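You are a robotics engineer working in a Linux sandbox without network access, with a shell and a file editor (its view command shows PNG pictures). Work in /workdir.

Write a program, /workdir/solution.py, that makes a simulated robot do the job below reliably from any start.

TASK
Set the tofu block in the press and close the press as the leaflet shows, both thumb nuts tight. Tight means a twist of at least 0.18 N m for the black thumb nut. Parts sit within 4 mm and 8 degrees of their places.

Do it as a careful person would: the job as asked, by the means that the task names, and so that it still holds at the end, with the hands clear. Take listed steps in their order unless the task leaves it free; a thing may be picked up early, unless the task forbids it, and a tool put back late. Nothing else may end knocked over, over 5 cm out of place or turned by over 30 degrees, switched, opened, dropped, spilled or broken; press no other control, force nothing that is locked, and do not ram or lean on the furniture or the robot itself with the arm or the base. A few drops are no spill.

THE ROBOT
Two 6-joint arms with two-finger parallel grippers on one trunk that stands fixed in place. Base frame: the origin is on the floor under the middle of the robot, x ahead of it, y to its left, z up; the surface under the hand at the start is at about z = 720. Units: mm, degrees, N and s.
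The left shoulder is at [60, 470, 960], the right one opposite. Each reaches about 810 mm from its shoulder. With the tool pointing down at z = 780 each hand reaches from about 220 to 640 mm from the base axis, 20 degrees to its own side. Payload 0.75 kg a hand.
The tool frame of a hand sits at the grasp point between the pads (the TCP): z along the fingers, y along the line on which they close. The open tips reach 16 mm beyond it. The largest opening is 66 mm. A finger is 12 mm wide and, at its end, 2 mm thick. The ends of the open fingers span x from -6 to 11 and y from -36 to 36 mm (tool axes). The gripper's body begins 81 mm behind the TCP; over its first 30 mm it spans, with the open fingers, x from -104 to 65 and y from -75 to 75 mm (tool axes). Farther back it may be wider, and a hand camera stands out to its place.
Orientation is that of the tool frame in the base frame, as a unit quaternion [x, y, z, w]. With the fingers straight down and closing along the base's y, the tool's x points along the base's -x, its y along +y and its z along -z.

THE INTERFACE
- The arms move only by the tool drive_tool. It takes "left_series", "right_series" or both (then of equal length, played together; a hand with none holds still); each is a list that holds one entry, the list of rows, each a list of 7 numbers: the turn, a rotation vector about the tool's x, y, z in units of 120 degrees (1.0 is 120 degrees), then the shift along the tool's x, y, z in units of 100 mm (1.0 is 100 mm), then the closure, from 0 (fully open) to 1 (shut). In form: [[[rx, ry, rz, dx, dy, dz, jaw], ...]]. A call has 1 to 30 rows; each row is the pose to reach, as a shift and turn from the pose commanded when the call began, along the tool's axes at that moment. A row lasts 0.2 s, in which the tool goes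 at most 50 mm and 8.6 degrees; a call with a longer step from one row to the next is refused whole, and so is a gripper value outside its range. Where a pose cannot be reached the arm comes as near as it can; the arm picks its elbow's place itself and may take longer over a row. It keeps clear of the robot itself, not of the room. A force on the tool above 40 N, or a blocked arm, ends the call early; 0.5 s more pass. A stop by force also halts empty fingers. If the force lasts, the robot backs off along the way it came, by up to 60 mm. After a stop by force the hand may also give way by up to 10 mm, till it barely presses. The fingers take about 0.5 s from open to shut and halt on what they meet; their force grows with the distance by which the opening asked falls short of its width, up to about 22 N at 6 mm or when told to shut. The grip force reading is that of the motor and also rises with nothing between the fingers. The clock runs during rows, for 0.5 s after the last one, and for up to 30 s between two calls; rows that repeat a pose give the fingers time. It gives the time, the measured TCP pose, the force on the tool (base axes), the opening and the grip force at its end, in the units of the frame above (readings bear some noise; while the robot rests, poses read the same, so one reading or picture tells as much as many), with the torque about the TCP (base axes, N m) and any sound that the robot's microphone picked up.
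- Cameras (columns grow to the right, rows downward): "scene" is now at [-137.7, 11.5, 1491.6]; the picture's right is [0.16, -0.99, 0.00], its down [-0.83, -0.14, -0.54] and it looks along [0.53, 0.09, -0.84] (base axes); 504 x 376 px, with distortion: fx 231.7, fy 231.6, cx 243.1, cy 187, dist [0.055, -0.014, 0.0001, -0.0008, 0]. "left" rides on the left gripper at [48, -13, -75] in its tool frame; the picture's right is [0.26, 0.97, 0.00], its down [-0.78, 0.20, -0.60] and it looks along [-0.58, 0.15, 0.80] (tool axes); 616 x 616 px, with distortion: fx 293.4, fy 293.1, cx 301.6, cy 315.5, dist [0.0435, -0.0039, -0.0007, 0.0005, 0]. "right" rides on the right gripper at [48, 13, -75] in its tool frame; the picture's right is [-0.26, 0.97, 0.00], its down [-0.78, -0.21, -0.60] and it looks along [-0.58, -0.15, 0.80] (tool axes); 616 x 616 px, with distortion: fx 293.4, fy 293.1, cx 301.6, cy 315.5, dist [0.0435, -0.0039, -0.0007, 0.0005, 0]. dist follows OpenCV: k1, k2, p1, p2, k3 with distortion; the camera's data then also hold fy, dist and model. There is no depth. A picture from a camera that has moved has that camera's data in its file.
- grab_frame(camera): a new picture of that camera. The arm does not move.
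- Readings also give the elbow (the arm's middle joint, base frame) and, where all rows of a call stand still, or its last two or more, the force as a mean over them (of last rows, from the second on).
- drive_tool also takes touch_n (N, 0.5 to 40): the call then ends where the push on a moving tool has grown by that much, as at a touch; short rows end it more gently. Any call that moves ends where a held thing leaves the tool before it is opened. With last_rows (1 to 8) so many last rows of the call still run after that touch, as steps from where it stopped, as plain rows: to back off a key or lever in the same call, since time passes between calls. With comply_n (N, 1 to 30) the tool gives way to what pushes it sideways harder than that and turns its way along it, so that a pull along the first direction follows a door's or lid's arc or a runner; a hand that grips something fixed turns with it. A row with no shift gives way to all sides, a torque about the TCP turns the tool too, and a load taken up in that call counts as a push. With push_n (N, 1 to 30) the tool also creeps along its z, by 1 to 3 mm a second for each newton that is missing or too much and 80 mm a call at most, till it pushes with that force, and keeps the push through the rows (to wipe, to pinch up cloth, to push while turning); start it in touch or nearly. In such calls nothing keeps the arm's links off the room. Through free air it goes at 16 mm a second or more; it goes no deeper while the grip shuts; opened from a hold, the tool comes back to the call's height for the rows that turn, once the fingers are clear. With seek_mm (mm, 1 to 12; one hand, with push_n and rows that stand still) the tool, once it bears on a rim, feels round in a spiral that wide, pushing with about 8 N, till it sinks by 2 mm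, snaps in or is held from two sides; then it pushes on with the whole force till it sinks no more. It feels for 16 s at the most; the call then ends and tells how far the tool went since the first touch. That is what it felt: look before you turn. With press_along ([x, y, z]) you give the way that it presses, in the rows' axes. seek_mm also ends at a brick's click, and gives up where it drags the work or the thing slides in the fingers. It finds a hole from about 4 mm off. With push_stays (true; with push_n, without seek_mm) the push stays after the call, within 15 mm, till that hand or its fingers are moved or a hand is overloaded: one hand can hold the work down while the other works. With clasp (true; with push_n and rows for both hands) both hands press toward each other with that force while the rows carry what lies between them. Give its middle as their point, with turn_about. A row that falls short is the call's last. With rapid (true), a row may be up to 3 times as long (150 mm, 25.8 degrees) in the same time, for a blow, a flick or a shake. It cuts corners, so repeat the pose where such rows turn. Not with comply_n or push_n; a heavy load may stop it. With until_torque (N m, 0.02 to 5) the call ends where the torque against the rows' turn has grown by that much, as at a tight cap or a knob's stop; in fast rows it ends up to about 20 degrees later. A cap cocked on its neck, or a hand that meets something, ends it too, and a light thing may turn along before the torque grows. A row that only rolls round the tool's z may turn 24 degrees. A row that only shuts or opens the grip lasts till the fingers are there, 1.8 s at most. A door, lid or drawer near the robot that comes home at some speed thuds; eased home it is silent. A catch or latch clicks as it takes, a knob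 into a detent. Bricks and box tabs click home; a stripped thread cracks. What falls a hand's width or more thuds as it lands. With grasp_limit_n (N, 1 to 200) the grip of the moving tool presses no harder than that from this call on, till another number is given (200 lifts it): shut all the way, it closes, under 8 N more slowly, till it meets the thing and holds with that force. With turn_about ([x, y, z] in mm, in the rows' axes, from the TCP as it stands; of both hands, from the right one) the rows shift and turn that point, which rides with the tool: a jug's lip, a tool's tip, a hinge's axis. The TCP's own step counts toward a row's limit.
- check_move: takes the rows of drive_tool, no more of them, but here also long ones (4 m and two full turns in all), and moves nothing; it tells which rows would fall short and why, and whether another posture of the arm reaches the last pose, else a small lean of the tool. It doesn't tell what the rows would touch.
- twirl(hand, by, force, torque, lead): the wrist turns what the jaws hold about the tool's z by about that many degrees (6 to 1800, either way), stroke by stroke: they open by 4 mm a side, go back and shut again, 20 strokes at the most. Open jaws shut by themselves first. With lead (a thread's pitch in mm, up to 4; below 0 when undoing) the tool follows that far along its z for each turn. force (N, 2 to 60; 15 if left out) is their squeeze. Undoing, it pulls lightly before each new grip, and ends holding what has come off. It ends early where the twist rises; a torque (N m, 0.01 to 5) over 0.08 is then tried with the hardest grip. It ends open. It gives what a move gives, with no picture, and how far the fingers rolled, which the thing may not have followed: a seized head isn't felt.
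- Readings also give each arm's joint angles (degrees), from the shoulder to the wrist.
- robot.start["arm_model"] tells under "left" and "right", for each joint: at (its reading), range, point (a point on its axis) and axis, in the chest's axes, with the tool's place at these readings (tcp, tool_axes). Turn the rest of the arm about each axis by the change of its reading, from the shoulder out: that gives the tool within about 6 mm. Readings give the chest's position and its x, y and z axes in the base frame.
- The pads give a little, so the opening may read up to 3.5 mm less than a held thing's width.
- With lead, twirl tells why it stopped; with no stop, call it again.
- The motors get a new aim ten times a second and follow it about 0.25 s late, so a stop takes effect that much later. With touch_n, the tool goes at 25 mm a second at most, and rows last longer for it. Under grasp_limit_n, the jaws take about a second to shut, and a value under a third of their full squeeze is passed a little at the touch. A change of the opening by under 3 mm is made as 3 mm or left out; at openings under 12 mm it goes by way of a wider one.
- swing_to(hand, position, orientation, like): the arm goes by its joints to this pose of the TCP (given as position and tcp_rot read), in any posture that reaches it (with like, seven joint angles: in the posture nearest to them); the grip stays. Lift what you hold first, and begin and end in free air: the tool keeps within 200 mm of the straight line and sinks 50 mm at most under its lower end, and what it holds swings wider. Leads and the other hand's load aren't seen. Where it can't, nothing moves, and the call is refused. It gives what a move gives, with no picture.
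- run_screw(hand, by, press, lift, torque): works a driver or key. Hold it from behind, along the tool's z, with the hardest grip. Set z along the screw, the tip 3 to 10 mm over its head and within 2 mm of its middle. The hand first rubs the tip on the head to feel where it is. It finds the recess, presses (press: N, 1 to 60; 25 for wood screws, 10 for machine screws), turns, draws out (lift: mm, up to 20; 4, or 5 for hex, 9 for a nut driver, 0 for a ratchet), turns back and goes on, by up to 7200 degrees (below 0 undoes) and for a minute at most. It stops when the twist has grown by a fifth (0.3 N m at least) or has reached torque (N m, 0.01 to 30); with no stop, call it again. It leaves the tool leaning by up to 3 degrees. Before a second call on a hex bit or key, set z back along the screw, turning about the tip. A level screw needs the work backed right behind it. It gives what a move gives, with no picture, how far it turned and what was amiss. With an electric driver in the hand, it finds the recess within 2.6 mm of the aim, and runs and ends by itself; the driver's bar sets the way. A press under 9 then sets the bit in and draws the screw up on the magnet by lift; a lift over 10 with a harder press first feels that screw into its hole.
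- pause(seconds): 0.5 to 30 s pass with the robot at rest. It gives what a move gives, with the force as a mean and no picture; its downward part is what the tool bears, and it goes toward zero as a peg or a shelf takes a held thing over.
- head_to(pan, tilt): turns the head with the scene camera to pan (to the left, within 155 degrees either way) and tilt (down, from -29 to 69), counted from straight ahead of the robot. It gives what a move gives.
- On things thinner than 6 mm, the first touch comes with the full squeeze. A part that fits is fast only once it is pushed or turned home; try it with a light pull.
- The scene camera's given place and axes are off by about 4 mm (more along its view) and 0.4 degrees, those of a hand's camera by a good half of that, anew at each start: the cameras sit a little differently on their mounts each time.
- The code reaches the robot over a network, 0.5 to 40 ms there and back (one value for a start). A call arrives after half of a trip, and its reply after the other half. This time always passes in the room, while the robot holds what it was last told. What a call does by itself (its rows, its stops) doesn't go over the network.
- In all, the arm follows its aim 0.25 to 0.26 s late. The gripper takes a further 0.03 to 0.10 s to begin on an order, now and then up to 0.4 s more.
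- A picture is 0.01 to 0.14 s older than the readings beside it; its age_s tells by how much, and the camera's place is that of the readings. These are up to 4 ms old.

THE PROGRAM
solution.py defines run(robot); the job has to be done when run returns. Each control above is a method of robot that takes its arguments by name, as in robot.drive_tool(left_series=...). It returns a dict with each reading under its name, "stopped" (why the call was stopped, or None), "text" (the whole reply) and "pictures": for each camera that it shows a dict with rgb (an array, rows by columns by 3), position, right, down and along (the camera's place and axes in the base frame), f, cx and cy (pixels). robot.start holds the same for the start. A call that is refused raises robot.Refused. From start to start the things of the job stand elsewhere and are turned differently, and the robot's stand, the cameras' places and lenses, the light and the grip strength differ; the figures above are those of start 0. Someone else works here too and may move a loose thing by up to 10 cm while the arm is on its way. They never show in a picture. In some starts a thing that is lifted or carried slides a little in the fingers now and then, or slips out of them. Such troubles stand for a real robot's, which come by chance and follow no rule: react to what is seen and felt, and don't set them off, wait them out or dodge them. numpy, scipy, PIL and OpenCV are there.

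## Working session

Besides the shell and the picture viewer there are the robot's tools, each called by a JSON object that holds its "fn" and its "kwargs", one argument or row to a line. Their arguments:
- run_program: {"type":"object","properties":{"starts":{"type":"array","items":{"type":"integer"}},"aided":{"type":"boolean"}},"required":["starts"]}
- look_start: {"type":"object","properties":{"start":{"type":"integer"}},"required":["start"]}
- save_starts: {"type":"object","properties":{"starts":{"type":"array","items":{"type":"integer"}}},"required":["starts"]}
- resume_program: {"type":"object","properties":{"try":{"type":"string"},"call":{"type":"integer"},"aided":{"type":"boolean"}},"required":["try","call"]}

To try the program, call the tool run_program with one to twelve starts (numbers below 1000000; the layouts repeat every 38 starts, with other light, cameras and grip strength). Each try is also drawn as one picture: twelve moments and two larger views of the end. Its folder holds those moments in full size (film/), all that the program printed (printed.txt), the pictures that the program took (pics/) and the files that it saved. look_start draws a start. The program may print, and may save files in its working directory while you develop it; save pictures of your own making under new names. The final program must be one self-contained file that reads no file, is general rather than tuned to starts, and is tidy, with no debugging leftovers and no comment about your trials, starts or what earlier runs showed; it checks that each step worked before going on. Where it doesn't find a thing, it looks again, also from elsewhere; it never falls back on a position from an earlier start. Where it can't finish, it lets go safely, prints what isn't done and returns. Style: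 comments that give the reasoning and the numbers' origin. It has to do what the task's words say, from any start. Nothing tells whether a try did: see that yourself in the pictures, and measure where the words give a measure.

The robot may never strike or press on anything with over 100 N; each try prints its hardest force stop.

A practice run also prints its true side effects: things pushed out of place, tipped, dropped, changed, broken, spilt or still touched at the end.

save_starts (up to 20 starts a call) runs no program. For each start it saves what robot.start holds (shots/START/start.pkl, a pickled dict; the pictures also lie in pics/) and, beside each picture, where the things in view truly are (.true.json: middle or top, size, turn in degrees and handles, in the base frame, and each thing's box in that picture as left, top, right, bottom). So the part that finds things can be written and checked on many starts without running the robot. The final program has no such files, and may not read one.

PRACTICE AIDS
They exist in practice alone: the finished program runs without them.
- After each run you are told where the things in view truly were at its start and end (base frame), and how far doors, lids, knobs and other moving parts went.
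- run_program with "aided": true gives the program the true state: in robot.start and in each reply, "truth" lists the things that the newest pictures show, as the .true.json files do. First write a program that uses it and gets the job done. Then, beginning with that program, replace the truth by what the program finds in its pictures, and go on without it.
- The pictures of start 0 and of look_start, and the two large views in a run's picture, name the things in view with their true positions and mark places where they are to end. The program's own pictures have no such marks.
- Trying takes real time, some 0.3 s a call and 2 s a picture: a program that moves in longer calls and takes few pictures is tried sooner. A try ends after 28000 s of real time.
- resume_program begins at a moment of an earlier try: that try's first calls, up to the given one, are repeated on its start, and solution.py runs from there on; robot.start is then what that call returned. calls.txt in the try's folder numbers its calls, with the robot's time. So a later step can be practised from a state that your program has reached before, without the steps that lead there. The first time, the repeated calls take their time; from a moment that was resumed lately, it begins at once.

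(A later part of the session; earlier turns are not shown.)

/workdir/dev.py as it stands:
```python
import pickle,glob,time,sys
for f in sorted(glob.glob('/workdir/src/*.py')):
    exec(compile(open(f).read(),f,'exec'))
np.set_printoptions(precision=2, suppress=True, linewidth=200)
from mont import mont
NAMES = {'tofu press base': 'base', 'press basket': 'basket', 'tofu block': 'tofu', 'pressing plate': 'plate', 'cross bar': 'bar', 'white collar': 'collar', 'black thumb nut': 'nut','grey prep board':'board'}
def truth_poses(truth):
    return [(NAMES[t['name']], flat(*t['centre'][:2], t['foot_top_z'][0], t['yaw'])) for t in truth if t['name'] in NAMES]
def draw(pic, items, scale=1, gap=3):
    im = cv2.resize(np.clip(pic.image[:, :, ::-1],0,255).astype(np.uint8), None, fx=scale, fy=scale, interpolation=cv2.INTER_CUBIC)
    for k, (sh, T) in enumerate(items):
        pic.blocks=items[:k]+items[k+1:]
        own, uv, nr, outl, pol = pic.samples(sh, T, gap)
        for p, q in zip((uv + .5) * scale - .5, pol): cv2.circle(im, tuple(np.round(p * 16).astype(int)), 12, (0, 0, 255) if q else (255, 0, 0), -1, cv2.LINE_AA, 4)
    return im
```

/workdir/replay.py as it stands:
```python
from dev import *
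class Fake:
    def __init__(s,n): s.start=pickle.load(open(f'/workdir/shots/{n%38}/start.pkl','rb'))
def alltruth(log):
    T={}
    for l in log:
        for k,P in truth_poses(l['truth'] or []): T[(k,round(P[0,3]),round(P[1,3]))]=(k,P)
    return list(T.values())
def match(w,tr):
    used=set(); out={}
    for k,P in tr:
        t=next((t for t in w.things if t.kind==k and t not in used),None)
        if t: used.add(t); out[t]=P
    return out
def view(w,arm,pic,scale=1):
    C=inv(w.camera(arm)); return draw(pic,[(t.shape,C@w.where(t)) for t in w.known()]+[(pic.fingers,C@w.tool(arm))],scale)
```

```bash
cd /workdir && cat src/e_world.py
```

```text
# ---------------------------------------------------------------- where things and hands truly are

TABLE, BOARD_TOP = 720.0, 729.0
RESTS = rests_shape()
# Shape, and the turn after which the thing looks the same (0: any).
KINDS = {'board': (board_shape, 360), 'base': (base_shape, 180), 'bar': (bar_shape, 180), 'basket': (basket_shape, 180),
         'tofu': (tofu_shape, 180), 'plate': (plate_shape, 180), 'nut': (nut_shape, 60), 'collar': (collar_shape, 0)}

# The other ways in which a thing can lie on a flat top, as a turn about one of its axes.
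LIES = {'bar': [('x', 90)], 'tofu': [('x', 90)], 'collar': [('x', 90)], 'basket': [('x', 90), ('y', 90), ('x', 180)],
        'plate': [('x', 135), ('y', 133), ('x', 180)], 'nut': [('y', 58), ('y', 90), ('y', 180)]}

# An arm's errors and their standard deviations: the joints' zeros, the part of these that changes
# from pose to pose, the sag under the arm's weight, and the camera's seat on the hand.
ZERO, SLACK, SAG, SEAT = slice(0, 6), slice(6, 12), slice(12, 18), slice(18, 24)
ARM_DOUBT = np.array([1, 1.5, 1.5, 2.5, 2.5, 2.5] + [0.12, 0.15, 0.2, 0.2, 0.2, 0.2]
                     + [0, 0.5, 0.5, 0.5, 0.5, 0] + [2.5, 2, 3, 0.25, 0.25, 0.25])

# How far a load may shift and turn about the fingertips (tool axes): as the fingers shut on it,
# from one picture to the next, and when it slides. The flat pads leave it free in their plane, and give a little.
SEIZED, CARRIED, SLID = [1.5, 2, 1.5, 1.5, 3, 4], [0.5, 0.1, 0.5, 0.15, 1, 0.15], [5, 0.7, 5, 3.5, 10, 1.5]
PROPPED = [6, 6, 6, 10, 10, 10]                             # the doubt about a thing that may lean on something
TIP = np.array([2.0, 0, 15.75])                             # the middle between the fingertips


class Thing:
    def __init__(self, kind, first):
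        self.kind, self.slot = kind, slice(first, first + 6)
        self.shape, self.period = KINDS[kind][0](), KINDS[kind][1]
        self.T = None                                       # pose in the parent's frame, once it is found
        self.parent = None                                  # None for the room, an arm, or another thing
        self.seen, self.matched = False, 0.0                # in the newest picture, and the share of its edges that matched
        self.sure = False                                   # a hand camera has confirmed it
        self.tumbled = False                                # it may lie anyhow, not only upright
        self.post = None                                    # once it is in the press: -1 or 1 on a post, else 0
        self.came_from = self.bound_for = None              # where it was last taken up, and where it was to go
        self.width = 0                                      # where it was last gripped
        self.twists = []                                    # what a nut has withstood, step by step (N m)

    def proof(self):
        """The share of its edges that must match: more at first sight than where it is known or was
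        put. The tofu's bare outline all but fits the basket, too."""
        return 0.62 if self.sure or self.parent else 0.85 if self.kind == 'tofu' else 0.72

    def lying(self, R):
        """Its pose when turned by R, with its middle over the origin and its lowest point at height 0."""
        points = self.shape.cloud @ R.T
        return pose(-np.r_[(points.min(0) + points.max(0))[:2] / 2, points[:, 2].min()], R)


class World:
    """A Kalman filter over the arms' errors and the things' poses, fed by the hand cameras."""

    def __init__(self, robot):
        self.robot = robot
        self.left, self.right = self.arms = [Arm(robot, 'left'), Arm(robot, 'right')]
        kinds = ['base', 'board', 'bar', 'plate', 'tofu', 'basket', 'nut', 'nut', 'collar', 'collar']
        self.things = [Thing(kind, 48 + 6 * n) for n, kind in enumerate(kinds)]
        self.base, self.board, self.bar, self.plate, self.tofu, self.basket = self.things[:6]
        self.nuts, self.collars = self.things[6:8], self.things[8:]
        self.x = np.zeros(48 + 6 * len(kinds))
        self.P = np.diag(np.r_[ARM_DOUBT, ARM_DOUBT, np.zeros(6 * len(kinds))] ** 2)
        for n, arm in enumerate(self.arms):
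            data = robot.start['pictures'][arm.side]
            axes = Rotation.from_matrix(np.c_[data['right'], data['down'], data['along']]).as_matrix()
            arm.slot, arm.looked_from = slice(24 * n, 24 * n + 24), arm.q
            arm.seat = inv(forward(arm.side, arm.q)) @ pose(data['position'], axes)

    # -- poses

    def joint_error(self, arm, q, x=None):
        e = (self.x if x is None else x)[arm.slot]
        return e[ZERO] + e[SLACK] + e[SAG] * gravity(q)

    def reached(self, arm, q, x=None):
        """Where the tool truly is at some readings of the joints."""
        return forward(arm.side, q + self.joint_error(arm, q, x))

    def tool(self, arm, x=None):
        return self.reached(arm, arm.q, x)

    def camera(self, arm, x=None):
        return self.tool(arm, x) @ from_six((self.x if x is None else x)[arm.slot][SEAT]) @ arm.seat

    def where(self, body, x=None):
        if body is None or isinstance(body, Arm):
            return np.eye(4) if body is None else self.tool(body, x)
        return self.where(body.parent, x) @ body.T @ from_six((self.x if x is None else x)[body.slot])

    def known(self):
        return [thing for thing in self.things if thing.T is not None]

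    def loose(self):
        return [thing for thing in self.known() if thing.parent is None and thing not in (self.base, self.board)]

    def put(self, thing, T, doubt, parent=None):
        """Start anew on a thing: it is at T in the room, give or take doubt, and moves with parent."""
        thing.parent, thing.T = parent, inv(self.where(parent)) @ T
        self.x[thing.slot], self.P[thing.slot], self.P[:, thing.slot] = 0, 0, 0
        self.loosen(thing, doubt)

    def loosen(self, thing, doubt):
        """Add to the doubt about a thing's shifts along and turns about the room's axes."""
        rate = np.kron(np.eye(2), self.where(thing)[:3, :3].T) * doubt
        self.P[thing.slot, thing.slot] += rate @ rate.T

    def slide(self, load, doubt):
        about = inv(load.T) @ pose(TIP)
        rate = slopes(lambda v: to_six(about @ from_six(v) @ inv(about)), np.zeros(6)) * doubt
        self.P[load.slot, load.slot] += rate @ rate.T

    # -- the filter

    def linear(self, arm, body):
        """A body's pose in an arm's camera, how that changes with the filter's state, and its covariance."""
        T = inv(self.camera(arm)) @ self.where(body)
        used, link = set(range(arm.slot.start, arm.slot.stop)), body
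        while link is not None:
            used |= set(range(link.slot.start, link.slot.stop))
            link = None if isinstance(link, Arm) else link.parent
        rate = np.zeros((6, len(self.x)))
        for k in used:
            x = self.x.copy()
            x[k] += 0.01
            rate[:, k] = to_six(inv(T) @ inv(self.camera(arm, x)) @ self.where(body, x)) / 0.01
        return T, rate, rate @ self.P @ rate.T + 1e-6 * np.eye(6)

    def measure(self, picture, arm, body, shape, start=None, least=0.62):
        """Fit a body in the picture. If its edges match, and the pose is a likely one, learn from it."""
        expected, rate, spread = self.linear(arm, body)
        result = picture.match(shape, expected, spread) if start is None else picture.fit(shape, expected, spread, start, (5, 4, 3, 2))
        if result is None:
            return False
        T, information, matched = result
        change = to_six(inv(expected) @ T)
        if body in self.things:
            # A thing has much the same outline either way up. The tofu's edges are too faint for this test.
            if body.tumbled and body.parent not in self.arms and body is not self.tofu:
                matched -= max(0, picture.strays(shape, T) - 0.3)
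            if body.tumbled and body.parent is None:
                matched -= 0.15 * max(0, self.sunk(body, self.camera(arm) @ T) - 3)
            body.matched = matched
        if matched < least or change @ np.linalg.solve(spread, change) > 40:
            return False
        before = self.x.copy()
        for again in range(3):
            self.x = before + self.P @ rate.T @ np.linalg.solve(spread, change + rate @ (self.x - before))
            if np.abs(change).max() < 1.5:
                break
            expected, rate, spread = self.linear(arm, body)
            change = to_six(inv(expected) @ T)
        gain = self.P @ rate.T
        self.P -= gain @ np.linalg.solve(np.eye(6) + information @ spread, information) @ gain.T
        self.P = (self.P + self.P.T) / 2
        for thing in self.known():
            thing.T = thing.T @ from_six(self.x[thing.slot])
            self.x[thing.slot] = 0
        return True

    def calibrate(self, arm, data):
        """Find the camera's seat from the outline of the open fingers."""
        picture, fingers = Picture(data), fingers_shape(arm.opening)
        T = inv(self.camera(arm)) @ self.tool(arm)
        _, start = picture.scan(fingers, T, grid(span(7, 0.7), span(6, 0.7), span(9, 1), [0], [0], [0]), 2)
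        return self.measure(picture, arm, arm, fingers, start, 0.8)

    def stage(self, picture, arm, thing, riders=True):
        """Tell the picture what may hide the thing, with or without what rides on it."""
        view = inv(self.camera(arm))
        picture.blocks = [(picture.fingers, view @ self.tool(arm))] + [
            (other.shape, view @ self.where(other)) for other in self.known()
            if (other.sure or other.parent) and other not in (thing, self.board) and (riders or other.parent is not thing)]

    def forget(self, arm):
        """Between pictures the arm's slack changes as far as the arm has moved. All else is let
        drift a little, so that the filter gets over a wrong match."""
        keep = 0.9 * np.exp(-np.abs(arm.q - arm.looked_from).max() / 25)
        arm.looked_from, (zero, slack) = arm.q, (np.arange(len(self.x))[arm.slot][part] for part in (ZERO, SLACK))
        self.x[slack] *= keep
        self.P[slack] *= keep
        self.P[:, slack] *= keep
        self.P[slack, slack] += (1 - keep ** 2) * ARM_DOUBT[SLACK] ** 2
        self.P[zero, zero] += 0.02 ** 2
        for thing in self.things:
            thing.seen, thing.matched = False, 0.0
            if thing.parent is arm:
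                self.slide(thing, CARRIED)
            elif thing.T is not None:
                self.loosen(thing, [0.1, 0.1, 0, 0, 0, 0.03])

    def shifted(self, picture, arm, thing):
        """Does the load or the base match clearly better if it is taken to have slid?"""
        kept = self.P.copy()
        if thing.parent is arm:
            self.slide(thing, SLID)
        else:
            self.loosen(thing, [3, 3, 0, 0, 0, 2])
        if self.measure(picture, arm, thing, thing.shape, least=max(0.62, thing.matched + 0.08)):
            return True
        self.P = kept
        return False

    def observe(self, arm, data):
        """Take in a picture: follow up all known things in it."""
        self.forget(arm)
        picture = Picture(data)
        picture.fingers = fingers_shape(arm.opening)
        for good in (0.85, 0):                              # the plain matches first: they steady the doubtful ones
            for thing in self.known():
                if not thing.seen and self.large(picture, thing, inv(self.camera(arm)) @ self.where(thing)):
                    self.stage(picture, arm, thing)
                    watched = thing.parent is arm or (thing is self.base and thing.sure and thing.matched)
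                    thing.seen = bool(not good and watched and self.shifted(picture, arm, thing)) or self.measure(
                        picture, arm, thing, thing.shape, least=max(good, thing.proof()))
                    thing.sure |= thing.seen
        return picture

    # -- finding things

    def findable(self, thing):
        """The base stands out most; it leads to the board, and that to all else."""
        return thing is self.base or (self.base if thing is self.board else self.board).T is not None

    def resting(self, thing, place, yaw):
        """The poses in which a thing may lie about a place, each with its doubt."""
        x, y = place[:2]
        if thing is self.board:
            return [(flat(x, y, TABLE, yaw), [4, 4, 0.1, 0.02, 0.02, 1])]
        if thing is self.base:
            return [(flat(x, y, BOARD_TOP, yaw), [8, 8, 0.1, 0.03, 0.03, 8])]
        if thing is self.bar:                               # on its rests, or beside them
            return [(flat(x, y, BOARD_TOP + 9, yaw), [8, 8, 3, 0.5, 0.5, 8])]
        in_base = self.within(self.base, place) if thing.tumbled else -np.inf
        floor = [(flat(x, y, BOARD_TOP + FLOOR + 1, yaw), [8, 8, 0.5, 0.3, 0.3, 8])] if in_base > 4 else []
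        if in_base > 12:
            return floor
        outward = -unit(slopes(lambda p: self.within(self.board, p[None]), place)[0])
        over = -self.within(self.board, place)
        radius = np.max(apply(flat(0, 0, 0, yaw), thing.shape.cloud[thing.shape.cloud[:, 2] < 3]) @ outward)
        found = [(flat(x, y, z, yaw), [8, 8, 0.3, 0.2, 0.2, 8])
                 for z, fits in ((BOARD_TOP, over < 8), (TABLE, over > radius - 8)) if fits]
        if -8 < over < radius + 8:                          # tipped over the board's edge, with its rim on the table
            sine = (BOARD_TOP - TABLE) / (radius + np.clip(over, 3, radius))
            tipped = from_six(np.r_[x, y, TABLE + radius * sine, np.cross([0, 0, 1], outward) * np.degrees(np.arcsin(sine))])
            found.append((tipped @ flat(0, 0, 0, yaw), [8, 8, 3, 6, 6, 8]))
        return found + floor

    def within(self, thing, points):
        """How far points lie within the outline of the board or the base."""
        return np.min(thing.shape.high[:2] - np.abs(apply(inv(self.where(thing)), points)[..., :2]), axis=-1)

    def room(self, thing, T):
        """Room between a thing at T and the nearest other one."""
        others = [(other.shape, self.where(other)) for other in self.known() if other.sure and other not in (thing, self.board)]
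        return min(gap(thing.shape, T, *other) for other in others + [(RESTS, self.where(self.board))])

    def sunk(self, thing, T):
        """How deep a thing at T would be in another one, or in what it lies on."""
        points = apply(T, thing.shape.cloud)
        ground = np.select([self.within(under, points) > 3 for under in (self.base, self.board)], [BOARD_TOP + FLOOR, BOARD_TOP], TABLE)
        return max(np.max(ground - points[:, 2]), -1.5 * self.room(thing, T))

    def blobs(self, picture, view, thing):
        """Places where a patch of the thing's size and colour stands out, each with how plainly."""
        core = thing.shape.high[1]
        radius = np.linalg.norm(thing.shape.high[:2]) if thing.period > 60 else core
        cell = 4.0 if radius > 90 else 2.5
        xs, ys = 430 + span(270, cell), span(300 if thing is self.base else 560, cell)
        points = level(grid(xs, ys), BOARD_TOP + min(thing.shape.high[2] / 2, 20))
        seen = apply(view, points)
        pixels = picture.project(seen)
        valid = picture.inside(pixels)
        valid[valid] = picture.hidden(unit(seen[valid])) > np.linalg.norm(seen[valid], axis=1) + (-20 if thing.tumbled else 25)
        valid = cv2.erode(valid.reshape(len(xs), -1).astype(np.float32), np.ones((5, 5)))
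        colour = cv2.remap(picture.feature(thing.shape.tone), pixels.reshape(len(xs), -1, 2).astype(np.float32), None, cv2.INTER_LINEAR)

        # Keep only what is narrower than the thing, with board and table each on its own level.
        square, parts = np.ones((2 * int((1.3 * core + 8) / cell) + 1,) * 2), [valid > 0]
        if self.board.T is not None:
            eye = inv(view)[:3, 3]
            inside = self.within(self.board, eye + (points - eye) * (BOARD_TOP - eye[2]) / (points[0, 2] - eye[2])).reshape(valid.shape)
            parts = [(valid > 0) & (inside > 0), (valid > 0) & (inside <= 0)]
        ground = [cv2.dilate(cv2.erode(np.where(part, cv2.GaussianBlur(colour, (0, 0), 1), 9), square), square) for part in parts]
        x, y = np.meshgrid(span(1.2 * radius + 14, cell), span(1.2 * radius + 14, cell))
        r = np.hypot(x, y)

        def contrast(values, core, inner, outer):
            """How far a patch stands out from each side of a ring; a strip does so from two only."""
            def mean(where):
                kernel = where.astype(np.float32) / where.sum()
                share = cv2.filter2D(valid, -1, kernel, borderType=cv2.BORDER_CONSTANT)
                return cv2.filter2D(values * valid, -1, kernel, borderType=cv2.BORDER_CONSTANT) / (share + 1e-3), share

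            middle, share = mean(r <= core)
            sides = [mean((r > inner) & (r < outer) & (a > 2 * np.abs(b))) for a, b in ((x, y), (-x, y), (y, x), (-y, x))]
            return np.maximum(middle - np.max([value * (part > 0.2) for value, part in sides], axis=0), 0) * share * (share > 0.45)

        score = contrast(np.select(parts, [np.maximum(colour - g, 0) for g in ground]), core, 1.1 * radius + 4, 1.2 * radius + 14)
        if thing.kind == 'collar':                          # on a light top, its dark hole shows best
            score += 0.5 * contrast(cv2.dilate(colour, np.ones((7, 7))) - colour, 3.6, 6, 11)
        if self.board.T is not None:                        # the leaflet and other tables lie beyond these bounds
            own = apply(inv(self.where(self.board)), points)
            score *= np.all(np.abs(own[:, :2]) < [460, 190], axis=1).reshape(score.shape)
        peaks = (score == cv2.dilate(score, np.ones((13, 13)))) & (score > 0.015)
        return sorted(zip(score[peaks], points[peaks.ravel()]), key=lambda pair: -pair[0])[:6 if thing.tumbled and thing.period < 180 else 4]

    def candidates(self, picture, view, thing):
        """Score, pose and doubt of each place at which the picture seems to show a thing, the best first."""
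        if thing is self.board:                             # the press stands on it, both along the table
            places, reach, size = [(1, self.where(self.base)[:3, 3])], 150, 150
            yaws = np.arange(-96, -83, 1)
        elif thing is self.base and thing.T is not None:    # it has been moved; its ends must not be mixed up
            places, reach, size = [(1, self.where(thing)[:3, 3])], 125, 230
            yaws = yaw_of(self.where(thing)) + span(60, 4)
        else:
            size = 2 * np.linalg.norm(thing.shape.high[:2])
            places, reach = self.blobs(picture, view, thing), 0.25 * size + 2
            yaws = np.arange(0, thing.period or 1, 5 if thing.period > 60 else 10)
        lies = [(np.eye(4), yaws)]
        if thing.tumbled:
            lies += [(thing.lying(turn(*lie)), yaws if lie[1] == 180 else range(0, 360, 10)) for lie in LIES[thing.kind]]
            reach += 5
        found = []
        for plain, place in places:
            pixel = np.linalg.norm(apply(view, place)) / picture.focal[0]
            blur = max(0.8, 0.02 * size / pixel)
            shifts = span(reach, 1.2 * blur * pixel)
            moves = grid(shifts, shifts, [0], [0], [0], [0])
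            for n, (lie, headings) in enumerate(lies):
                moves_along = moves @ np.kron(np.eye(2), lie[:3, :3])
                scans = [(*picture.scan(thing.shape, view @ T @ lie, moves_along, blur, plain=0.5 * thing.tumbled), doubt)
                         for yaw in headings for T, doubt in self.resting(thing, place, yaw)]
                score, T, doubt = max(scans, key=lambda scan: scan[0])
                if T is not None:
                    doubts = [np.maximum(doubt, [0, 0, 1, 2, 2, 0]) if n else doubt]
                    if thing.tumbled and (n and thing.period or self.room(thing, inv(view) @ T) < 12):
                        doubts.append(PROPPED)
                    found += [(score * plain / (plain + 0.3), inv(view) @ T, doubt) for doubt in doubts]
        return sorted(found, key=lambda candidate: -candidate[0])

    def overview(self, data):
        """Find what is missing in a picture of the head camera. That is too coarse for a fit, and
        its errors of place and axes shift all that it finds alike."""
        picture = Picture(data)
        view = inv(pose(data['position'], np.c_[data['right'], data['down'], data['along']]))
        common = np.zeros((len(self.x), 2))
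        for thing in self.things:
            if thing.T is None and self.findable(thing):
                picture.blocks = [(other.shape, view @ self.where(other)) for other in self.known() if other is not self.board]
                for score, T, doubt in self.candidates(picture, view, thing):
                    # Both may look white, but the tofu's top is even, and the basket's is not.
                    rival = self.basket if picture.mottle(view @ T, 40) < 0.16 else self.tofu
                    if score > 0.07 and thing is not rival and not self.clashes(thing, T):
                        self.put(thing, T, [4, 4, *doubt[2:]])
                        common[thing.slot.start:thing.slot.start + 3] = T[:2, :3].T * [8, 6]
                        break
        self.P += common @ common.T

    def find(self, picture, arm, thing):
        """Search a hand camera's picture for a thing that isn't known, or isn't where it was. One
        that may lie anyhow half matches in several ways, so there the best match counts."""
        view, kept = inv(self.camera(arm)), (thing.T, thing.parent, thing.sure, thing.matched, self.P.copy())

        def guesses():
            if thing.post:                                  # on its post's axis, or else only nudged
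                yield self.where(thing), [0.2, 0.2, 3, 0.3, 0.3, 20], thing.parent
            elif thing.T is not None:
                upright = thing.parent is None and tilt_of(self.where(thing)) < 2
                yield self.where(thing), [5, 5, 0.3, 0.2, 0.2, 6] if upright else [5, 5, 3, 4, 4, 6], thing.parent
            self.stage(picture, arm, thing, riders=False)
            found = [(T, doubt) for score, T, doubt in self.candidates(picture, view, thing) if score > 0.05
                     and self.in_view(picture, thing, view @ T) > 0.6 and not any(other.sure for other in self.clashes(thing, T))]
            yield from [(inv(view) @ picture.climb(thing.shape, view @ T, doubt), [3] * 6, None) if doubt is PROPPED
                        else (T, doubt, None) for T, doubt in found[:16 if thing.period < 180 else 10]]

        def attempt(guess, least):
            """Whether a guess holds, and its merit. One that isn't upright has to match better. A collar
            that is free to tilt gains most, as that hides its foot, which seldom shows."""
            self.put(thing, *guess)
            self.stage(picture, arm, thing)
            handicap = 0.05 * (thing.tumbled and guess[1][3] > 1)
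            thing.sure, thing.matched = False, 0.0
            found, matched = self.measure(picture, arm, thing, thing.shape, least=max(least, thing.proof()) + handicap), thing.matched
            if not found:
                thing.T, thing.parent, thing.sure, thing.matched, self.P = *kept[:4], kept[4].copy()
            return found, matched - handicap - 0.2 * (thing.kind == 'collar' and guess[1][3] > 2)

        for guess in sorted(guesses(), key=lambda guess: attempt(guess, np.inf)[1])[-1:] if thing.tumbled else guesses():
            if attempt(guess, max(0.72, kept[3] + 0.05) if thing.seen else 0.72)[0]:
                thing.seen = thing.sure = True
                thing.post = thing.post if thing.parent else None
                for other in self.clashes(thing, self.where(thing)):
                    other.T = other.T if other.sure or other.parent or other is self.base else None
                for other in self.loose():                  # what lay there before has been pushed aside
                    if not other.seen and thing is not self.board and gap(thing.shape, self.where(thing), other.shape, self.where(other)) < -2:
                        other.sure = False
                return True
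        return False

    def review(self, picture, arm):
        """Search the picture for all loose things that are missing, or not where or as it should show them."""
        for thing in self.things:
            if thing.parent in self.arms or (thing.sure and thing.post is not None) or not self.findable(thing):
                continue
            self.stage(picture, arm, thing, riders=False)
            T = None if thing.T is None or thing is self.board else inv(self.camera(arm)) @ self.where(thing)
            due = T is not None and self.in_view(picture, thing, T) > 0.8
            if thing.seen:
                if thing.tumbled and due and thing.matched < 0.8:
                    self.find(picture, arm, thing)
            elif (due or not thing.sure) and not self.find(picture, arm, thing) and due and np.linalg.norm(T[:3, 3]) < 320:
                thing.T, thing.sure = thing.T if thing.sure or thing.parent or thing is self.base else None, False

    def large(self, picture, thing, T):
        """Does the thing, at the pose T in the camera, show large enough to be told?"""
        return thing.shape.high[1] * picture.focal[0] / np.linalg.norm(T[:3, 3]) > 7.5

    def in_view(self, picture, thing, T):
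        """Share of a thing's top, at the pose T in the camera, that the picture would show."""
        shape = thing.shape
        points = apply(T, level(grid(*np.linspace(shape.low, shape.high, 7).T[:2]), min(shape.high[2], 30)))
        return self.large(picture, thing, T) * np.mean(picture.inside(picture.project(points))
                                                       & (picture.hidden(unit(points)) > np.linalg.norm(points, axis=1)))

    def clashes(self, thing, T):
        """The known things in whose middle the thing would be at T."""
        def within(other):
            own = apply(inv(self.where(other)), T[:3, 3])
            return np.all(np.abs(own[:2]) < other.shape.high[:2] + 6) and -12 < own[2] < other.shape.high[2] - 3

        return [other for other in self.known() if self.board not in (thing, other) and thing not in (other, other.parent)
                and not (thing.tumbled and other is self.base) and within(other)]
```

```bash
cd /workdir && ls runs | tail -20 && cat devlog.py && cat ck.py && cat t13.py
```

```text
034_start22
034_start23
034_start24
034_start25
034_start4
035_start13
035_start15
035_start19
035_start20
035_start33
035_start6
036_start6
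037_start40
037_start47
037_start50
037_start54
037_start56
037_start59
037_start61
037_start62

# ---- dev logging
import pickle, time, os
np.set_printoptions(precision=2, suppress=True, linewidth=200)
NAMES = {'tofu press base': 'base', 'press basket': 'basket', 'tofu block': 'tofu', 'pressing plate': 'plate', 'cross bar': 'bar', 'white collar': 'collar', 'black thumb nut': 'nut','grey prep board':'board'}
class Spy:
    def __init__(s, robot):
        s.r=robot; s.start=robot.start; s.Refused=robot.Refused; s.n=0; s.last=None; s.t=0; s.real={}; s.trace=open('trace.txt','w')
    def __getattr__(s,name):
        f=getattr(s.r,name)
        def call(**kw):
            s.n+=1; t0=time.time(); rep=f(**kw); s.last=rep; s.t=rep.get('time_s',s.t); s.real[name]=s.real.get(name,0)+time.time()-t0
            side='left' if 'left_series' in kw or kw.get('hand')=='left' else 'right'
            if name=='drive_tool': s.trace.write('%d %.1f real %.1f %s rows %d %s F %s M %s open %s grip %s pics %d\n'%(s.n,s.t,time.time()-t0,side,len(kw[side+'_series'][0]),rep[side+'_position'],rep[side+'_force'],rep[side+'_moment'],rep[side+'_opening'],rep[side+'_grip_force'],len(rep.get('pictures') or {}))); s.trace.flush()
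            if any('out of reach' in k for k in rep): print('   [%d] STOPPED reach'%s.n,[v for k,v in rep.items() if 'out of reach' in k])
            if 'measured one' in rep['text'] and not rep.get('stopped'): print('   [%d] RESET'%s.n,rep['text'][:300])
            if rep.get('stopped'): print('   [%d] %s STOPPED: %s'%(s.n,name,rep['stopped']))
            if 'sound' in rep['text'].lower() or 'hear' in rep['text'].lower(): print('   [%d] sound'%s.n,[l for l in rep['text'].split('\n') if 'sound' in l.lower() or 'hear' in l.lower()])
            return rep
        return call
LOG=[]; CK={}
_observe=World.observe
def observe(self,arm,data):
    state=dict(x=self.x.copy(),P=self.P.copy(),looked=[a.looked_from for a in self.arms],things=[(t.T,None if t.parent is None else t.parent.side if isinstance(t.parent,Arm) else self.things.index(t.parent),t.sure) for t in self.things],tumbled=[t.tumbled for t in self.things],q=[a.q for a in self.arms],seat=[a.seat for a in self.arms])
    pic=_observe(self,arm,data)
    truth=self.robot.last.get('truth')
    C=inv(self.camera(arm))
    LOG.append(dict(side=arm.side,pic=data,truth=truth,q=arm.q.copy(),opening=arm.opening,state=state,call=self.robot.n,
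        poses=[(t.kind,C@self.where(t)) for t in self.known()],tool=C@self.tool(arm)))
    s='  pic%d [%d] %s z%.0f '%(len(LOG)-1,self.robot.n,arm.side[0],self.tool(arm)[2,3])+' '.join('%s%.2f%s'%(t.kind[:4],t.matched,'' if t.seen else '!') for t in self.known() if t.matched)
    held=[t for t in self.known() if t.parent is arm]
    if held:
        t=held[0]; E=inv(self.where(self.base))@self.where(t); s+=' | held %s rel %s'%(to_six(inv(getattr(self,'G',np.eye(4))@np.eye(4))@inv(t.T)).round(1),np.r_[E[:3,3],wrap(yaw_of(E),180),tilt_of(E)].round(1))
        if truth:
            tp=[(NAMES[u['name']],flat(*u['centre'][:2],u['foot_top_z'][0],u['yaw'])) for u in truth if u['name'] in NAMES]
            B=[P for k,P in tp if k=='base']; H=[P for k,P in tp if k==t.kind]
            if B: self.trueB=B[0]
            if H and hasattr(self,'trueB'):
                B=self.trueB
                if abs(wrap(yaw_of(B)-yaw_of(self.where(self.base))))>90: B=B@flat(0,0,0,180)
                F=min((inv(B)@P for P in H),key=lambda F:np.linalg.norm(F[:3,3]-E[:3,3])); s+=' true %s'%np.r_[F[:3,3],wrap(yaw_of(F),180)].round(1)
    for t in self.things:
        if t.tumbled and t.parent is not arm:
            s+=' || %s est %s'%(t.kind,None if t.T is None else np.r_[apply(self.where(t),(t.shape.low+t.shape.high)/2),tilt_of(self.where(t))].round())
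            s+=' true %s'%[np.r_[u['centre'],u['tilt']].astype(int).tolist() for u in truth or [] if NAMES.get(u['name'])==t.kind]
    print(s)
    return pic
World.observe=observe
TR=[]
_follow=Arm.follow
def follow(self,path):
    q0=self.q.copy(); _follow(self,path)
    TR.append(dict(n=self.robot.n,side=self.side,q0=q0,path=np.array(path),q=self.q.copy(),aim=self.aim.copy(),F=self.robot.last[self.side+'_force'],opening=self.opening,grip=self.squeeze))
Arm.follow=follow
import builtins
OUT=open('out.txt','w')
def print(*a): builtins.print(*a,file=OUT,flush=True)
_run=run
def run(robot):
    t0=time.time(); spy=Spy(robot)
    try: _run(spy)
    finally:
        for l in LOG: l['pic']=dict(l['pic'],rgb=cv2.imencode('.png',l['pic']['rgb'])[1])
        pickle.dump(LOG,open('log.pkl','wb')); pickle.dump(TR,open('tr.pkl','wb')); builtins.print('calls',spy.n,'pics',len(LOG),'sim %.0f real %.0f cpu %.0f'%(spy.t,time.time()-t0,time.process_time()),{k:round(v) for k,v in spy.real.items()})

def checkpoint(w,name,quiet=False):
    st=dict(x=w.x,P=w.P,n=w.robot.n,arms=[{k:v for k,v in a.__dict__.items() if k not in('robot','reply')} for a in w.arms],
        things=[({k:v for k,v in t.__dict__.items() if k not in('shape','parent')},None if t.parent is None else (w.arms+w.things).index(t.parent)) for t in w.things],
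        extra={k:v for k,v in w.__dict__.items() if k not in('x','P','robot','arms','things','left','right','base','board','bar','plate','tofu','basket','nuts','collars') and isinstance(v,(int,float,np.ndarray,str,tuple))})
    CK[w.robot.n]=pickle.dumps(st); pickle.dump(CK,open('ck.pkl','wb')); print('-- call',w.robot.n,'t',w.robot.t)
def restore(cls,robot,path,n=None):
    class F: start=pickle.load(open('/workdir/shots/0/start.pkl','rb'))
    w=cls(F); st=pickle.load(open(path,'rb')); st=pickle.loads(st[n]) if n is not None else st; w.robot=robot; robot.n=st['n']; w.x,w.P=st['x'],st['P']; w.__dict__.update(st['extra'])
    for a,d in zip(w.arms,st['arms']): a.__dict__.update(d); a.robot=robot
    for t,(d,p) in zip(w.things,st['things']): t.__dict__.update(d); t.parent=None if p is None else (w.arms+w.things)[p]
    return w

_step=Job.step
def step(self):
    checkpoint(self,str(self.robot.n),quiet=True); return _step(self)
Job.step=step
from dev import *
def load(run,n):
    class F: start=pickle.load(open('/workdir/shots/0/start.pkl','rb'))
    CK=pickle.load(open(sorted(glob.glob(f'runs/{run}*/ck.pkl'))[0],'rb')); n=max(k for k in CK if k<=n); st=pickle.loads(CK[n]); w=Job(F)
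    w.x,w.P=st['x'],st['P']; w.__dict__.update(st['extra'])
    for a,d in zip(w.arms,st['arms']): a.__dict__.update(d)
    for t,(d,p) in zip(w.things,st['things']): t.__dict__.update(d); t.parent=None if p is None else (w.arms+w.things)[p]
    return w
def state(w):
    for t in w.things: print(t.kind,None if t.T is None else to_six(w.where(t)).round(1),'board',None if t.T is None else apply(inv(w.where(w.board)),w.where(t)[:3,3]).round(),t.sure,t.post)
def at_pic(run,i,log=None):
    log=log or pickle.load(open(sorted(glob.glob(f'runs/{run}*/log.pkl'))[0],'rb')); l=log[i]; w=load(run,l['call']); s=l['state']
    w.x,w.P=s['x'].copy(),s['P'].copy()
    for a,q,lf in zip(w.arms,s['q'],s['looked']): a.q,a.looked_from=q,lf
    for t,(T,p,sure) in zip(w.things,s['things']): t.T,t.sure,t.parent=T,sure,None if p is None else getattr(w,p) if isinstance(p,str) else w.things[p]
    arm=getattr(w,l['side']); arm.opening=l['opening']
    return w,arm,dict(l['pic'],rgb=cv2.imdecode(l['pic']['rgb'],1)),l
exec(open("dev.py").read()); exec(open("replay.py").read().replace("from dev import *",""))
import json
class Dry(Job):
    def pick(s,t,r): arm,G=r.arm,r.grip; s.log+=' %s%s'%(t.kind[:4],arm.side[0].upper())+('/%.0f'%(180-tilt_of(G)) if tilt_of(G)<179 else ''); s.held=t
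    def place(s,arm,t,support,spot,entry=0):
        s.put(t,s.where(support)@spot,[1]*6,None if support is s.board else support)
        if not entry: s.log+='>%s'%s.where(t)[:3,3].round()
    def start_nut(s,arm,t,b,spot): s.place(arm,t,s.base,spot,1)
    def drag(s,arm,t,sup,spot): s.base.T=s.where(sup)@spot; s.log+='>%s'%s.base.T[:2,3].round()
    def go(s,arm,T,**k): s.base.T=T@s.base.T; s.log+='>%s'%s.base.T[:2,3].round()
    def release(s,*a): pass
    def screw(s,*a,**k): return False
def world(n):
    w=Dry(Fake(n)); tr=[]; w.surveyed=True; w.log=str(n)
    for f in glob.glob(f'shots/{n}/pics/*.true.json'):
        t=json.load(open(f)); tr.append(dict(truth=t if isinstance(t,list) else t['things']))
    for t,P in match(w,alltruth(tr)).items(): w.put(t,P,[1]*6); t.sure=True
    for t in w.things:
        if t.T is None: w.put(t,flat(575,-417,720,0),[1]*6); t.sure=True
    w.put(w.board,flat(*w.board.T[:2,3],720,-90),[1]*6)
    for t in w.things[3:]:
        if t.T[2,3]<727: w.put(t,*w.resting(t,t.T[:3,3],yaw_of(t.T))[-1])
    return w
import builtins
def print(*a): pass
def go(n):
    w=world(n); t0=time.time()
    try:
        for k in range(30):
            if w.step() is False: break
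        else: w.log+=' LOOP'
    except Setback as e: w.log+=' FAIL '+str(e)
    return w.log+' %.0fs'%(time.time()-t0)
if __name__=='__main__':
    from multiprocessing import Pool
    for r in Pool(2).map(go,eval(sys.argv[1]),1): builtins.print(r)
```

```bash
cd /workdir && grep -n "==\|STOPPED\|sound" runs/037*62*/out.txt | cut -c1-220 | head -60; grep -h "== install\|== aside" runs/037*/out.txt | cut -c1-120 | sort -k5,5 | awk '{print}' | head -100
```

```text
12:== aside plate left 0 [553. 187. 729.]
28:== base left 36 [440.  36. 729.]
35:== install basket left 8 [ 32. -32.  43.   0. 174.   0.]
52:== seated basket [  -0.2   -0.4   -0.4    0.     0.2 -179.9]
54:== install tofu left 26 [  2.   0.  31.   0. 180.   0.]
71:== seated tofu [ 0.4 -0.5 -0.6 -0.2 -0.2 -0.1]
73:== install plate left 3 [ -2.   0.  26. 180.  -0.   0.]
88:== seated plate [ 1.  -0.2  1.5  0.4  0.3  0. ]
90:== install bar right 18 [   7.    0.   12.   -0. -162.   -0.]
108:== seated bar [ -0.1  -0.4  -0.   -0.    0.1 179.7]
110:== install collar right 22 [   4.    4.   18.   65. -156.    7.]
128:== seated collar [  0.6  -0.2   0.1   0.2  -0.1 134.8]
130:== install collar right 107 [   2.   -6.   18. -126.   96.   34.]
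160:== SETBACK the collar does not go home
166:   [272] drive_tool STOPPED: stopped in row 1 (right hand): the force on the tool passed its limit at 40 N (the readings are from after the stop); the commanded pose is now the measured one
169:== aside collar right 17 [327.  22. 729.]
184:== install collar left 17 [ -2.   1.  19. 174. -47.   0.]
201:== seated collar [-0.2 -0.3  0.3  0.   0.1 45.2]
203:== install nut right 3 [  0.   0.  22.   0. 180.   0.]
218:== install nut left 2 [  0.   0.  22.  90. 156.   0.]
234:== screw -1 97.7 False right
262:== screw 1 98.3 True left
339:== screw -1 inf True right
== aside collar right 0 [ 289. -122.  729.]
== aside nut right 0 [273. -43. 728.]
== aside nut right 0 [289. -44. 728.]
== aside nut right 0 [298. -40. 729.]
== aside plate left 0 [312. 196. 729.]
== aside plate left 0 [410. 196. 729.]
== aside plate left 0 [463. 201. 729.]
== aside plate left 0 [515. 229. 729.]
== aside plate left 0 [553. 187. 729.]
== install nut left 0 [  0.   0.  22.   0. 180.   0.]
== install nut left 0 [  0.   0.  22.  90. 156.   0.]
== install nut left 0 [  0.   0.  22. 156.  90.   0.]
== install nut left 0 [  0.   0.  22. 180.  -0.   0.]
== install nut left 0 [  0.   0.  22. 180.  -0.   0.]
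== install nut left 0 [  0.   0.  22. 180.  -0.   0.]
== install nut right 0 [  0.   0.  22.   0. 180.   0.]
== install nut right 0 [  0.   0.  22.   0. 180.   0.]
== install nut right 0 [  0.   0.  22.   0. 180.   0.]
== aside collar left 1 [409. 209. 729.]
== aside collar right 1 [ 314. -133.  729.]
== install collar right 107 [   2.   -6.   18. -126.   96.   34.]
== aside nut right 11 [ 467. -277.  729.]
== install bar right 15 [ -7.   0.  12. 178.  -0.  28.]
== aside nut right 16 [312. -28. 728.]
== install bar right 16 [   7.    0.   12.   -0. -162.   -0.]
== aside collar right 17 [327.  22. 729.]
== install bar right 17 [   7.    0.   12.   -0. -162.   -0.]
== install bar right 17 [   7.    0.   12.   -0. -162.   -0.]
== install collar left 17 [   2.    1.   19.   47. -174.   -0.]
== install collar left 17 [ -1.   2.  19. 156. -90.   0.]
== install collar left 17 [ -1.  -1.  19. 166.  69.   0.]
== install collar left 17 [ -2.   1.  19. 174. -47.   0.]
== install plate left 17 [  -0.    0.   26. -180.    0.    9.]
== install bar right 18 [   7.    0.   12.   -0. -162.   -0.]
== install plate left 18 [  -0.    0.   26. -180.    0.    9.]
== install bar right 19 [ -8.   0.  12. 176.  -0.  37.]
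== install collar right 19 [  2.   0.  19.   0. 180.   0.]
== install basket left 2 [-34.  32.  43. 180.  -0.   0.]
== install nut left 2 [  0.   0.  22.  90. 156.   0.]
== install nut right 2 [   0.    0.   22.   90. -156.   -0.]
== install plate left 2 [ -2.   0.  26. 180.  -0.   0.]
== install plate left 2 [ -2.   0.  26. 180.  -0.   0.]
== install plate left 2 [ -2.   0.  26. 180.  -0.   0.]
== install collar right 20 [  2.   0.  19.   0. 180.   0.]
== install collar right 20 [  2.   0.  19.   0. 180.   0.]
== install collar right 20 [  2.   0.  19.   0. 180.   0.]
== install plate right 20 [   7.    0.   24.   -0. -162.   -0.]
== install bar right 21 [-10.   0.  11. 174.  -0.  47.]
== install collar right 21 [  2.   0.  19.   0. 180.   0.]
== install collar right 21 [  2.   0.  19.   0. 180.   0.]
== install collar right 22 [   1.    5.   18.  104. -135.   11.]
== install collar right 22 [   4.    4.   18.   65. -156.    7.]
== install plate left 22 [  -0.    0.   26. -180.    0.    9.]
== install tofu left 22 [ -2.   0.  31. 180.  -0.   0.]
== install tofu left 23 [  2.   0.  31.   0. 180.   0.]
== install tofu left 23 [  2.   0.  31.   0. 180.   0.]
== install tofu left 23 [  2.   0.  31.   0. 180.   0.]
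== aside nut right 24 [438.  30. 817.]
== aside nut right 24 [439.  34. 817.]
== install tofu left 25 [ -2.   0.  31. 180.  -0.   0.]
== install tofu left 26 [  2.   0.  31.   0. 180.   0.]
== install tofu left 26 [ -2.   0.  31. 180.  -0.   0.]
== install collar left 27 [  -2.   -7.   18. -133. -102.  -21.]
== install collar left 28 [   0.    7.   18.  118. -118.   19.]
== install nut right 3 [  0.   0.  22.   0. 180.   0.]
== install plate left 3 [ -2.   0.  26. 180.  -0.   0.]
== install bar right 30 [  13.   -0.   14. -179.    0.   19.]
== install tofu left 30 [ -2.   0.  31. 180.  -0.   0.]
== install nut right 4 [  0.   0.  22.   0. 180.   0.]
== aside plate right 40 [ 303. -218.  729.]
== install tofu left 40 [ -2.   0.  31. 180.  -0.   0.]
== install collar right 44 [  -0.  -10.   16. -110. -110.  -30.]
== install collar right 46 [ -9.   2.  16. 169. -22.  45.]
== install basket left 5 [ 34. -32.  43.   0. 180.   0.]
== install nut left 5 [  0.   0.  22.  90. 156.   0.]
== install plate left 5 [  2.   0.  26.   0. 180.   0.]
== install basket left 6 [ 34. -32.  43.   0. 180.   0.]
== install basket left 6 [ 34. -32.  43.   0. 180.   0.]
== install basket left 6 [-34.  32.  43. 180.  -0.   0.]
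== install basket left 6 [-34.  32.  43. 180.  -0.   0.]
== install basket left 6 [-34.  32.  43. 180.  -0.   0.]
== install basket left 6 [-34. -32.  43. 180.  -0.   0.]
== install basket left 6 [-34. -32.  43. 180.  -0.   0.]
== install nut left 6 [  0.   0.  22. 156.  90.   0.]
== install basket left 8 [ -32.   32.   43. -180.    0.    9.]
== install basket left 8 [ 32. -32.  43.   0. 174.   0.]
== install nut right 8 [  0.   0.  22.  90. 156.   0.]
== aside collar left 9 [539. 301. 729.]
== install nut right 9 [  0.   0.  22. 156. -90.   0.]
== install plate left 9 [ -2.   0.  26. 180.  -0.   0.]
== install plate left 9 [ -4.   0.  25. 180.  -0.   9.]
```

```bash
cd /workdir && sed -n 128,185p runs/037_start62/out.txt | cut -c1-260; sed -n '/^26[4-9] \|^27[0-6] /p' runs/037_start62/trace.txt
```

```text
== seated collar [  0.6  -0.2   0.1   0.2  -0.1 134.8]
-- call 215 t 381.0
== install collar right 107 [   2.   -6.   18. -126.   96.   34.]
  pic80 [218] r z819 base0.91 boar0.90 bar0.74 plat0.36! bask0.94 nut0.94 coll0.82
  pic81 [221] r z767 base0.92 boar0.91 nut0.89 coll0.84
   sink [3.77 1.08] 2.7
   sink [3.73 1.12] 0.9
   gripped 22.3 32.6
  pic82 [226] r z778 boar0.97 nut0.90 coll0.98 | held [   1.8   -5.7   15.3 -124.9  101.6   32.6] rel [-256.9  111.4   33.1  -86.9    3.6] true [-256.1  113.5   33.     4. ]
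  pic83 [228] r z779 base0.95 boar0.94 nut0.96 coll0.98 | held [   1.8   -5.5   15.2 -124.9  101.6   32.6] rel [-168.6   82.3   34.1   85.8    0.7] true [-166.6   83.9   34.    -4. ]
  pic84 [230] r z815 base0.83 boar0.88 nut0.99 coll0.93 | held [   1.8   -5.5   15.1 -124.7  101.7   32.7] rel [-168.3   80.9   70.7   86.1    0.5] true [-165.6   81.9   71.    -3. ]
  pic85 [232] r z840 base0.97 boar0.92 bar0.96 bask0.91 nut0.83 coll0.92 coll0.99 | held [   2.    -6.    14.7 -124.4  101.5   33.2] rel [-80.7  52.   95.9  75.1   2.5] true [-78.1  52.4  95.  -20. ]
  pic86 [234] r z865 base0.88 boar0.97 bar0.98 plat0.86 bask0.96 coll0.97 coll1.00 | held [   2.    -6.    14.8 -124.3  101.6   33.1] rel [ -3.3  25.7 120.6  62.    2.1] true [ -0.6  25.  120.  -33. ]
  pic87 [236] r z882 base1.00 boar0.92 bar0.98 coll0.95 | held [   2.    -5.9   14.7 -124.3  101.6   33.1] rel [ 75.7   0.4 137.5  45.    2.3] true [ 77.   -1.3 137.  -50. ]
  pic88 [238] r z860 base0.87 boar0.91 bar1.00 plat0.99 bask1.00 coll0.97 | held [   2.    -5.9   14.7 -124.2  101.7   33. ] rel [ 76.    0.4 116.2  45.3   1.8] true [ 78.   -1.4 115.  -50. ]
   sink [3.91 9.32] 7.5
  pic89 [240] r z851 base0.92 boar0.91 bar1.00 plat1.00 bask1.00 coll0.94 | held [   2.    -6.    14.7 -124.1  101.7   33.1] rel [ 79.6  -1.6 107.4  45.3   2.5] true [ 81.   -3.4 106.  -50. ]
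  pic90 [242] r z859 base0.87 boar0.89 bar1.00 plat0.88 bask1.00 coll0.92 | held [   2.    -6.    14.8 -123.9  101.7   33.1] rel [ 75.6   0.5 114.4  45.1   1.4] true [ 77.   -1.3 113.  -51. ]
   sink [4.06 9.15] 10.8
  pic91 [244] r z851 base0.90 boar0.92 bar1.00 plat1.00 bask1.00 coll0.92 | held [   2.    -6.3   14.6 -123.   101.1   34.2] rel [ 78.3  -2.7 106.9  45.    1.1] true [ 79.9  -4.4 106.  -51. ]
  pic92 [246] r z862 base0.81 boar0.90 bar0.99 plat1.00 bask1.00 coll0.92 | held [   2.    -6.2   14.5 -122.8  100.9   34.3] rel [ 76.7  -1.  118.2  45.1   0.3] true [ 79.   -2.4 118.  -51. ]
   sink [2.93 8.8 ] 11.8
  pic93 [248] r z851 base0.91 boar0.91 bar1.00 plat1.00 bask1.00 coll0.91 | held [   1.9   -6.3   14.5 -122.5  100.6   34.6] rel [ 78.4  -1.7 106.9  45.    0.8] true [ 80.   -3.4 106.  -51. ]
  pic94 [250] r z863 base0.84 boar0.91 bar1.00 plat1.00 bask1.00 coll0.94 | held [   1.9   -6.3   14.4 -122.4  100.5   34.6] rel [ 77.5   0.4 118.8  45.2   0.5] true [ 79.   -1.4 118.  -51. ]
   sink [3.66 9.05] 11.4
  pic95 [252] r z851 base0.89 boar0.87 bar1.00 plat1.00 bask1.00 coll0.91 | held [   1.9   -6.3   14.4 -122.2  100.2   34.8] rel [ 78.2  -2.8 107.   45.    0.7] true [ 79.9  -4.4 106.  -52. ]
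  pic96 [254] r z858 base0.85 boar0.90 bar1.00 plat0.87 bask1.00 coll0.89 | held [   1.9   -6.4   14.4 -122.   100.1   35. ] rel [ 74.7   0.8 113.8  45.1   0.7] true [ 77.   -1.3 114.  -52. ]
   sink [2.43 8.76] 9.2
  pic97 [256] r z851 base0.91 boar0.89 bar1.00 plat0.95 bask1.00 coll0.91 | held [   1.8   -6.3   14.3 -122.   100.    34.8] rel [ 78.   -1.2 107.   45.3   0.9] true [ 80.   -3.4 106.  -52. ]
  pic98 [258] r z860 base0.87 boar0.90 bar0.99 plat1.00 bask1.00 coll0.94 | held [   1.8   -6.2   14.3 -121.9  100.    34.8] rel [ 75.5   0.1 115.9  45.1   0.3] true [ 78.   -1.4 115.  -52. ]
   sink [0.53 8.98] 8.7
  pic99 [260] r z850 base0.92 boar0.90 bar1.00 plat0.90 bask0.99 coll0.92 | held [   1.8   -6.3   14.3 -121.8   99.9   34.9] rel [ 75.4   0.3 106.7  45.7   0.3] true [ 77.  -2. 106. -51.]
== SETBACK the collar does not go home
  pic100 [263] r z850 base0.92 boar0.91 bar1.00 plat0.87 bask0.99 coll0.94 | held [   1.8   -6.3   14.3 -121.8   99.8   34.9] rel [ 75.4   0.3 106.5  45.9   0.2] true [ 78.  -2. 106. -51.]
  pic101 [265] r z867 base0.91 boar0.94 bar0.99 plat0.88 bask0.97 coll0.94 coll0.98 | held [   1.8   -6.3   14.3 -121.8   99.8   34.8] rel [-17.2  32.2 122.2  63.3   6.7] true [-14.5  30.8 120.  -33. ]
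  pic102 [267] r z806 base0.78 boar0.83 bar0.91 plat0.49! bask0.90 nut0.86 coll0.91 | held [   1.8   -6.2   14.3 -121.7   99.8   34.7] rel [-105.    61.8   61.9   76.9    7.5] true [-102.1   60.2   60.   -19. ]
  pic103 [269] r z784 base0.95 boar0.93 nut0.97 coll0.92 | held [   1.8   -6.2   14.3 -121.7   99.8   34.6] rel [-184.2   86.9   39.3   85.5    5. ] true [-182.5   84.8   38.   -11. ]
   sink [4.01 4.08] 11.2
   [272] drive_tool STOPPED: stopped in row 1 (right hand): the force on the tool passed its limit at 40 N (the readings are from after the stop); the commanded pose is now the measured one
  pic104 [277] r z800 base0.86 boar0.89 bar0.82 plat0.58! bask0.87 nut0.92 coll0.84 coll0.72 || collar est [ 331. -218.  734.    0.] true [[330, -219, 734, 0], [439, -35, 822, 0]]
-- call 280 t 473.6
== aside collar right 17 [327.  22. 729.]
  pic105 [283] r z825 boar0.92 nut0.87 coll0.92 || collar est [ 331. -218.  734.    0.] true [[330, -219, 734, 0], [439, -35, 822, 0]]
  pic106 [286] r z765 boar0.90 nut0.91 coll0.98 || collar est [ 331. -217.  734.    0.] true [[330, -219, 734, 0], [439, -35, 822, 0]]
   sink [3.55 1.19] 1.3
   sink [ 1.7  -1.51] 1.8
   gripped 22.7 33.3
  pic107 [291] r z776 boar0.93 nut0.89 coll0.94 | held [  0.3   0.   16.9  -0.6 179.5  -0.4] rel [-261.   107.4   29.9  -89.2    0.6] true [-260.9  104.5   31.    -7. ]
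  pic108 [293] r z776 base0.75 boar0.78 bar0.93 nut0.88 coll0.95 | held [  0.3   0.   16.9  -1.  179.4  -0.5] rel [-173.5  108.    29.7  -67.8    0.4] true [-173.9  106.    30.    15. ]
  pic109 [295] r z789 boar0.98 bar0.75 plat0.71 bask0.92 nut0.89 coll0.95 | held [  0.4   0.   16.8  -1.1 179.4  -0.5] rel [-96.6 110.9  42.8 -48.    0.3] true [-96.9 109.3  43.   35. ]
  pic110 [297] r z776 base0.98 boar0.99 bar0.94 bask0.94 nut0.73 coll0.95 | held [  0.3   0.1  16.9  -1.1 179.7  -0.5] rel [-20.9 114.5  29.5 -27.6   0.7] true [-21.  113.7  30.   34. ]
  pic111 [299] r z756 base0.97 boar0.98 bask0.93 nut0.86 coll0.95 | held [  0.3   0.1  16.9  -1.1 179.6  -0.5] rel [-19.9 114.    9.1 -27.5   0.1] true [-20.  113.7  10.   35. ]
   sink [0.41 1.8 ] 5.1
  pic112 [301] r z746 base0.89 boar0.97 bask0.92 nut0.90 coll0.96 | held [  0.2   0.1  17.   -1.2 179.5  -0.5] rel [-21.9 114.1  -0.8 -27.6   0.2] true [-22.  113.6   0.   34. ]
  pic113 [305] r z807 base0.93 boar0.93 bar0.92 plat0.59! bask0.98 nut0.78 coll0.96
-- call 305 t 516.1
== install collar left 17 [ -2.   1.  19. 174. -47.   0.]
  pic114 [309] l z826 base0.98 boar1.00 plat0.87 bask0.99 nut0.79 coll0.83
264 450.2 real 5.4 right rows 9 [403.2, 23.7, 863.5] F [4.2, 4.0, -0.7] M [-0.06, 0.08, 0.01] open 21.4 grip 32.9 pics 0
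266 453.3 real 4.3 right rows 7 [372.9, -65.6, 802.0] F [4.2, 3.2, -1.1] M [-0.07, 0.04, 0.08] open 21.4 grip 33.2 pics 0
268 457.6 real 5.9 right rows 7 [346.1, -146.8, 778.8] F [2.8, 2.4, -2.3] M [-0.02, 0.06, 0.05] open 21.2 grip 33.3 pics 0
270 460.1 real 3.5 right rows 7 [320.1, -227.0, 778.7] F [2.3, 1.9, -1.7] M [-0.05, -0.08, -0.05] open 21.2 grip 33.1 pics 0
271 462.6 real 4.6 right rows 10 [322.1, -226.0, 743.1] F [-6.6, -6.7, 11.2] M [-0.03, -0.05, -0.1] open 21.2 grip 32.5 pics 0
272 463.4 real 1.7 right rows 2 [320.6, -225.3, 743.4] F [0.8, -1.7, -0.7] M [0.03, -0.01, 0.01] open 29.8 grip 0.0 pics 0
274 465.3 real 1.0 right rows 2 [322.3, -224.3, 744.1] F [1.5, 0.8, -0.1] M [0.03, 0.06, 0.05] open 44.1 grip 0.2 pics 0
275 466.9 real 1.5 right rows 5 [331.0, -256.1, 794.8] F [2.7, 1.2, -2.2] M [-0.02, -0.08, -0.08] open 44.1 grip 0.2 pics 0
276 468.0 real 1.2 right rows 2 [331.0, -256.1, 795.0] F [1.0, 0.6, -1.6] M [-0.08, -0.08, -0.06] open 65.9 grip 0.1 pics 0
```

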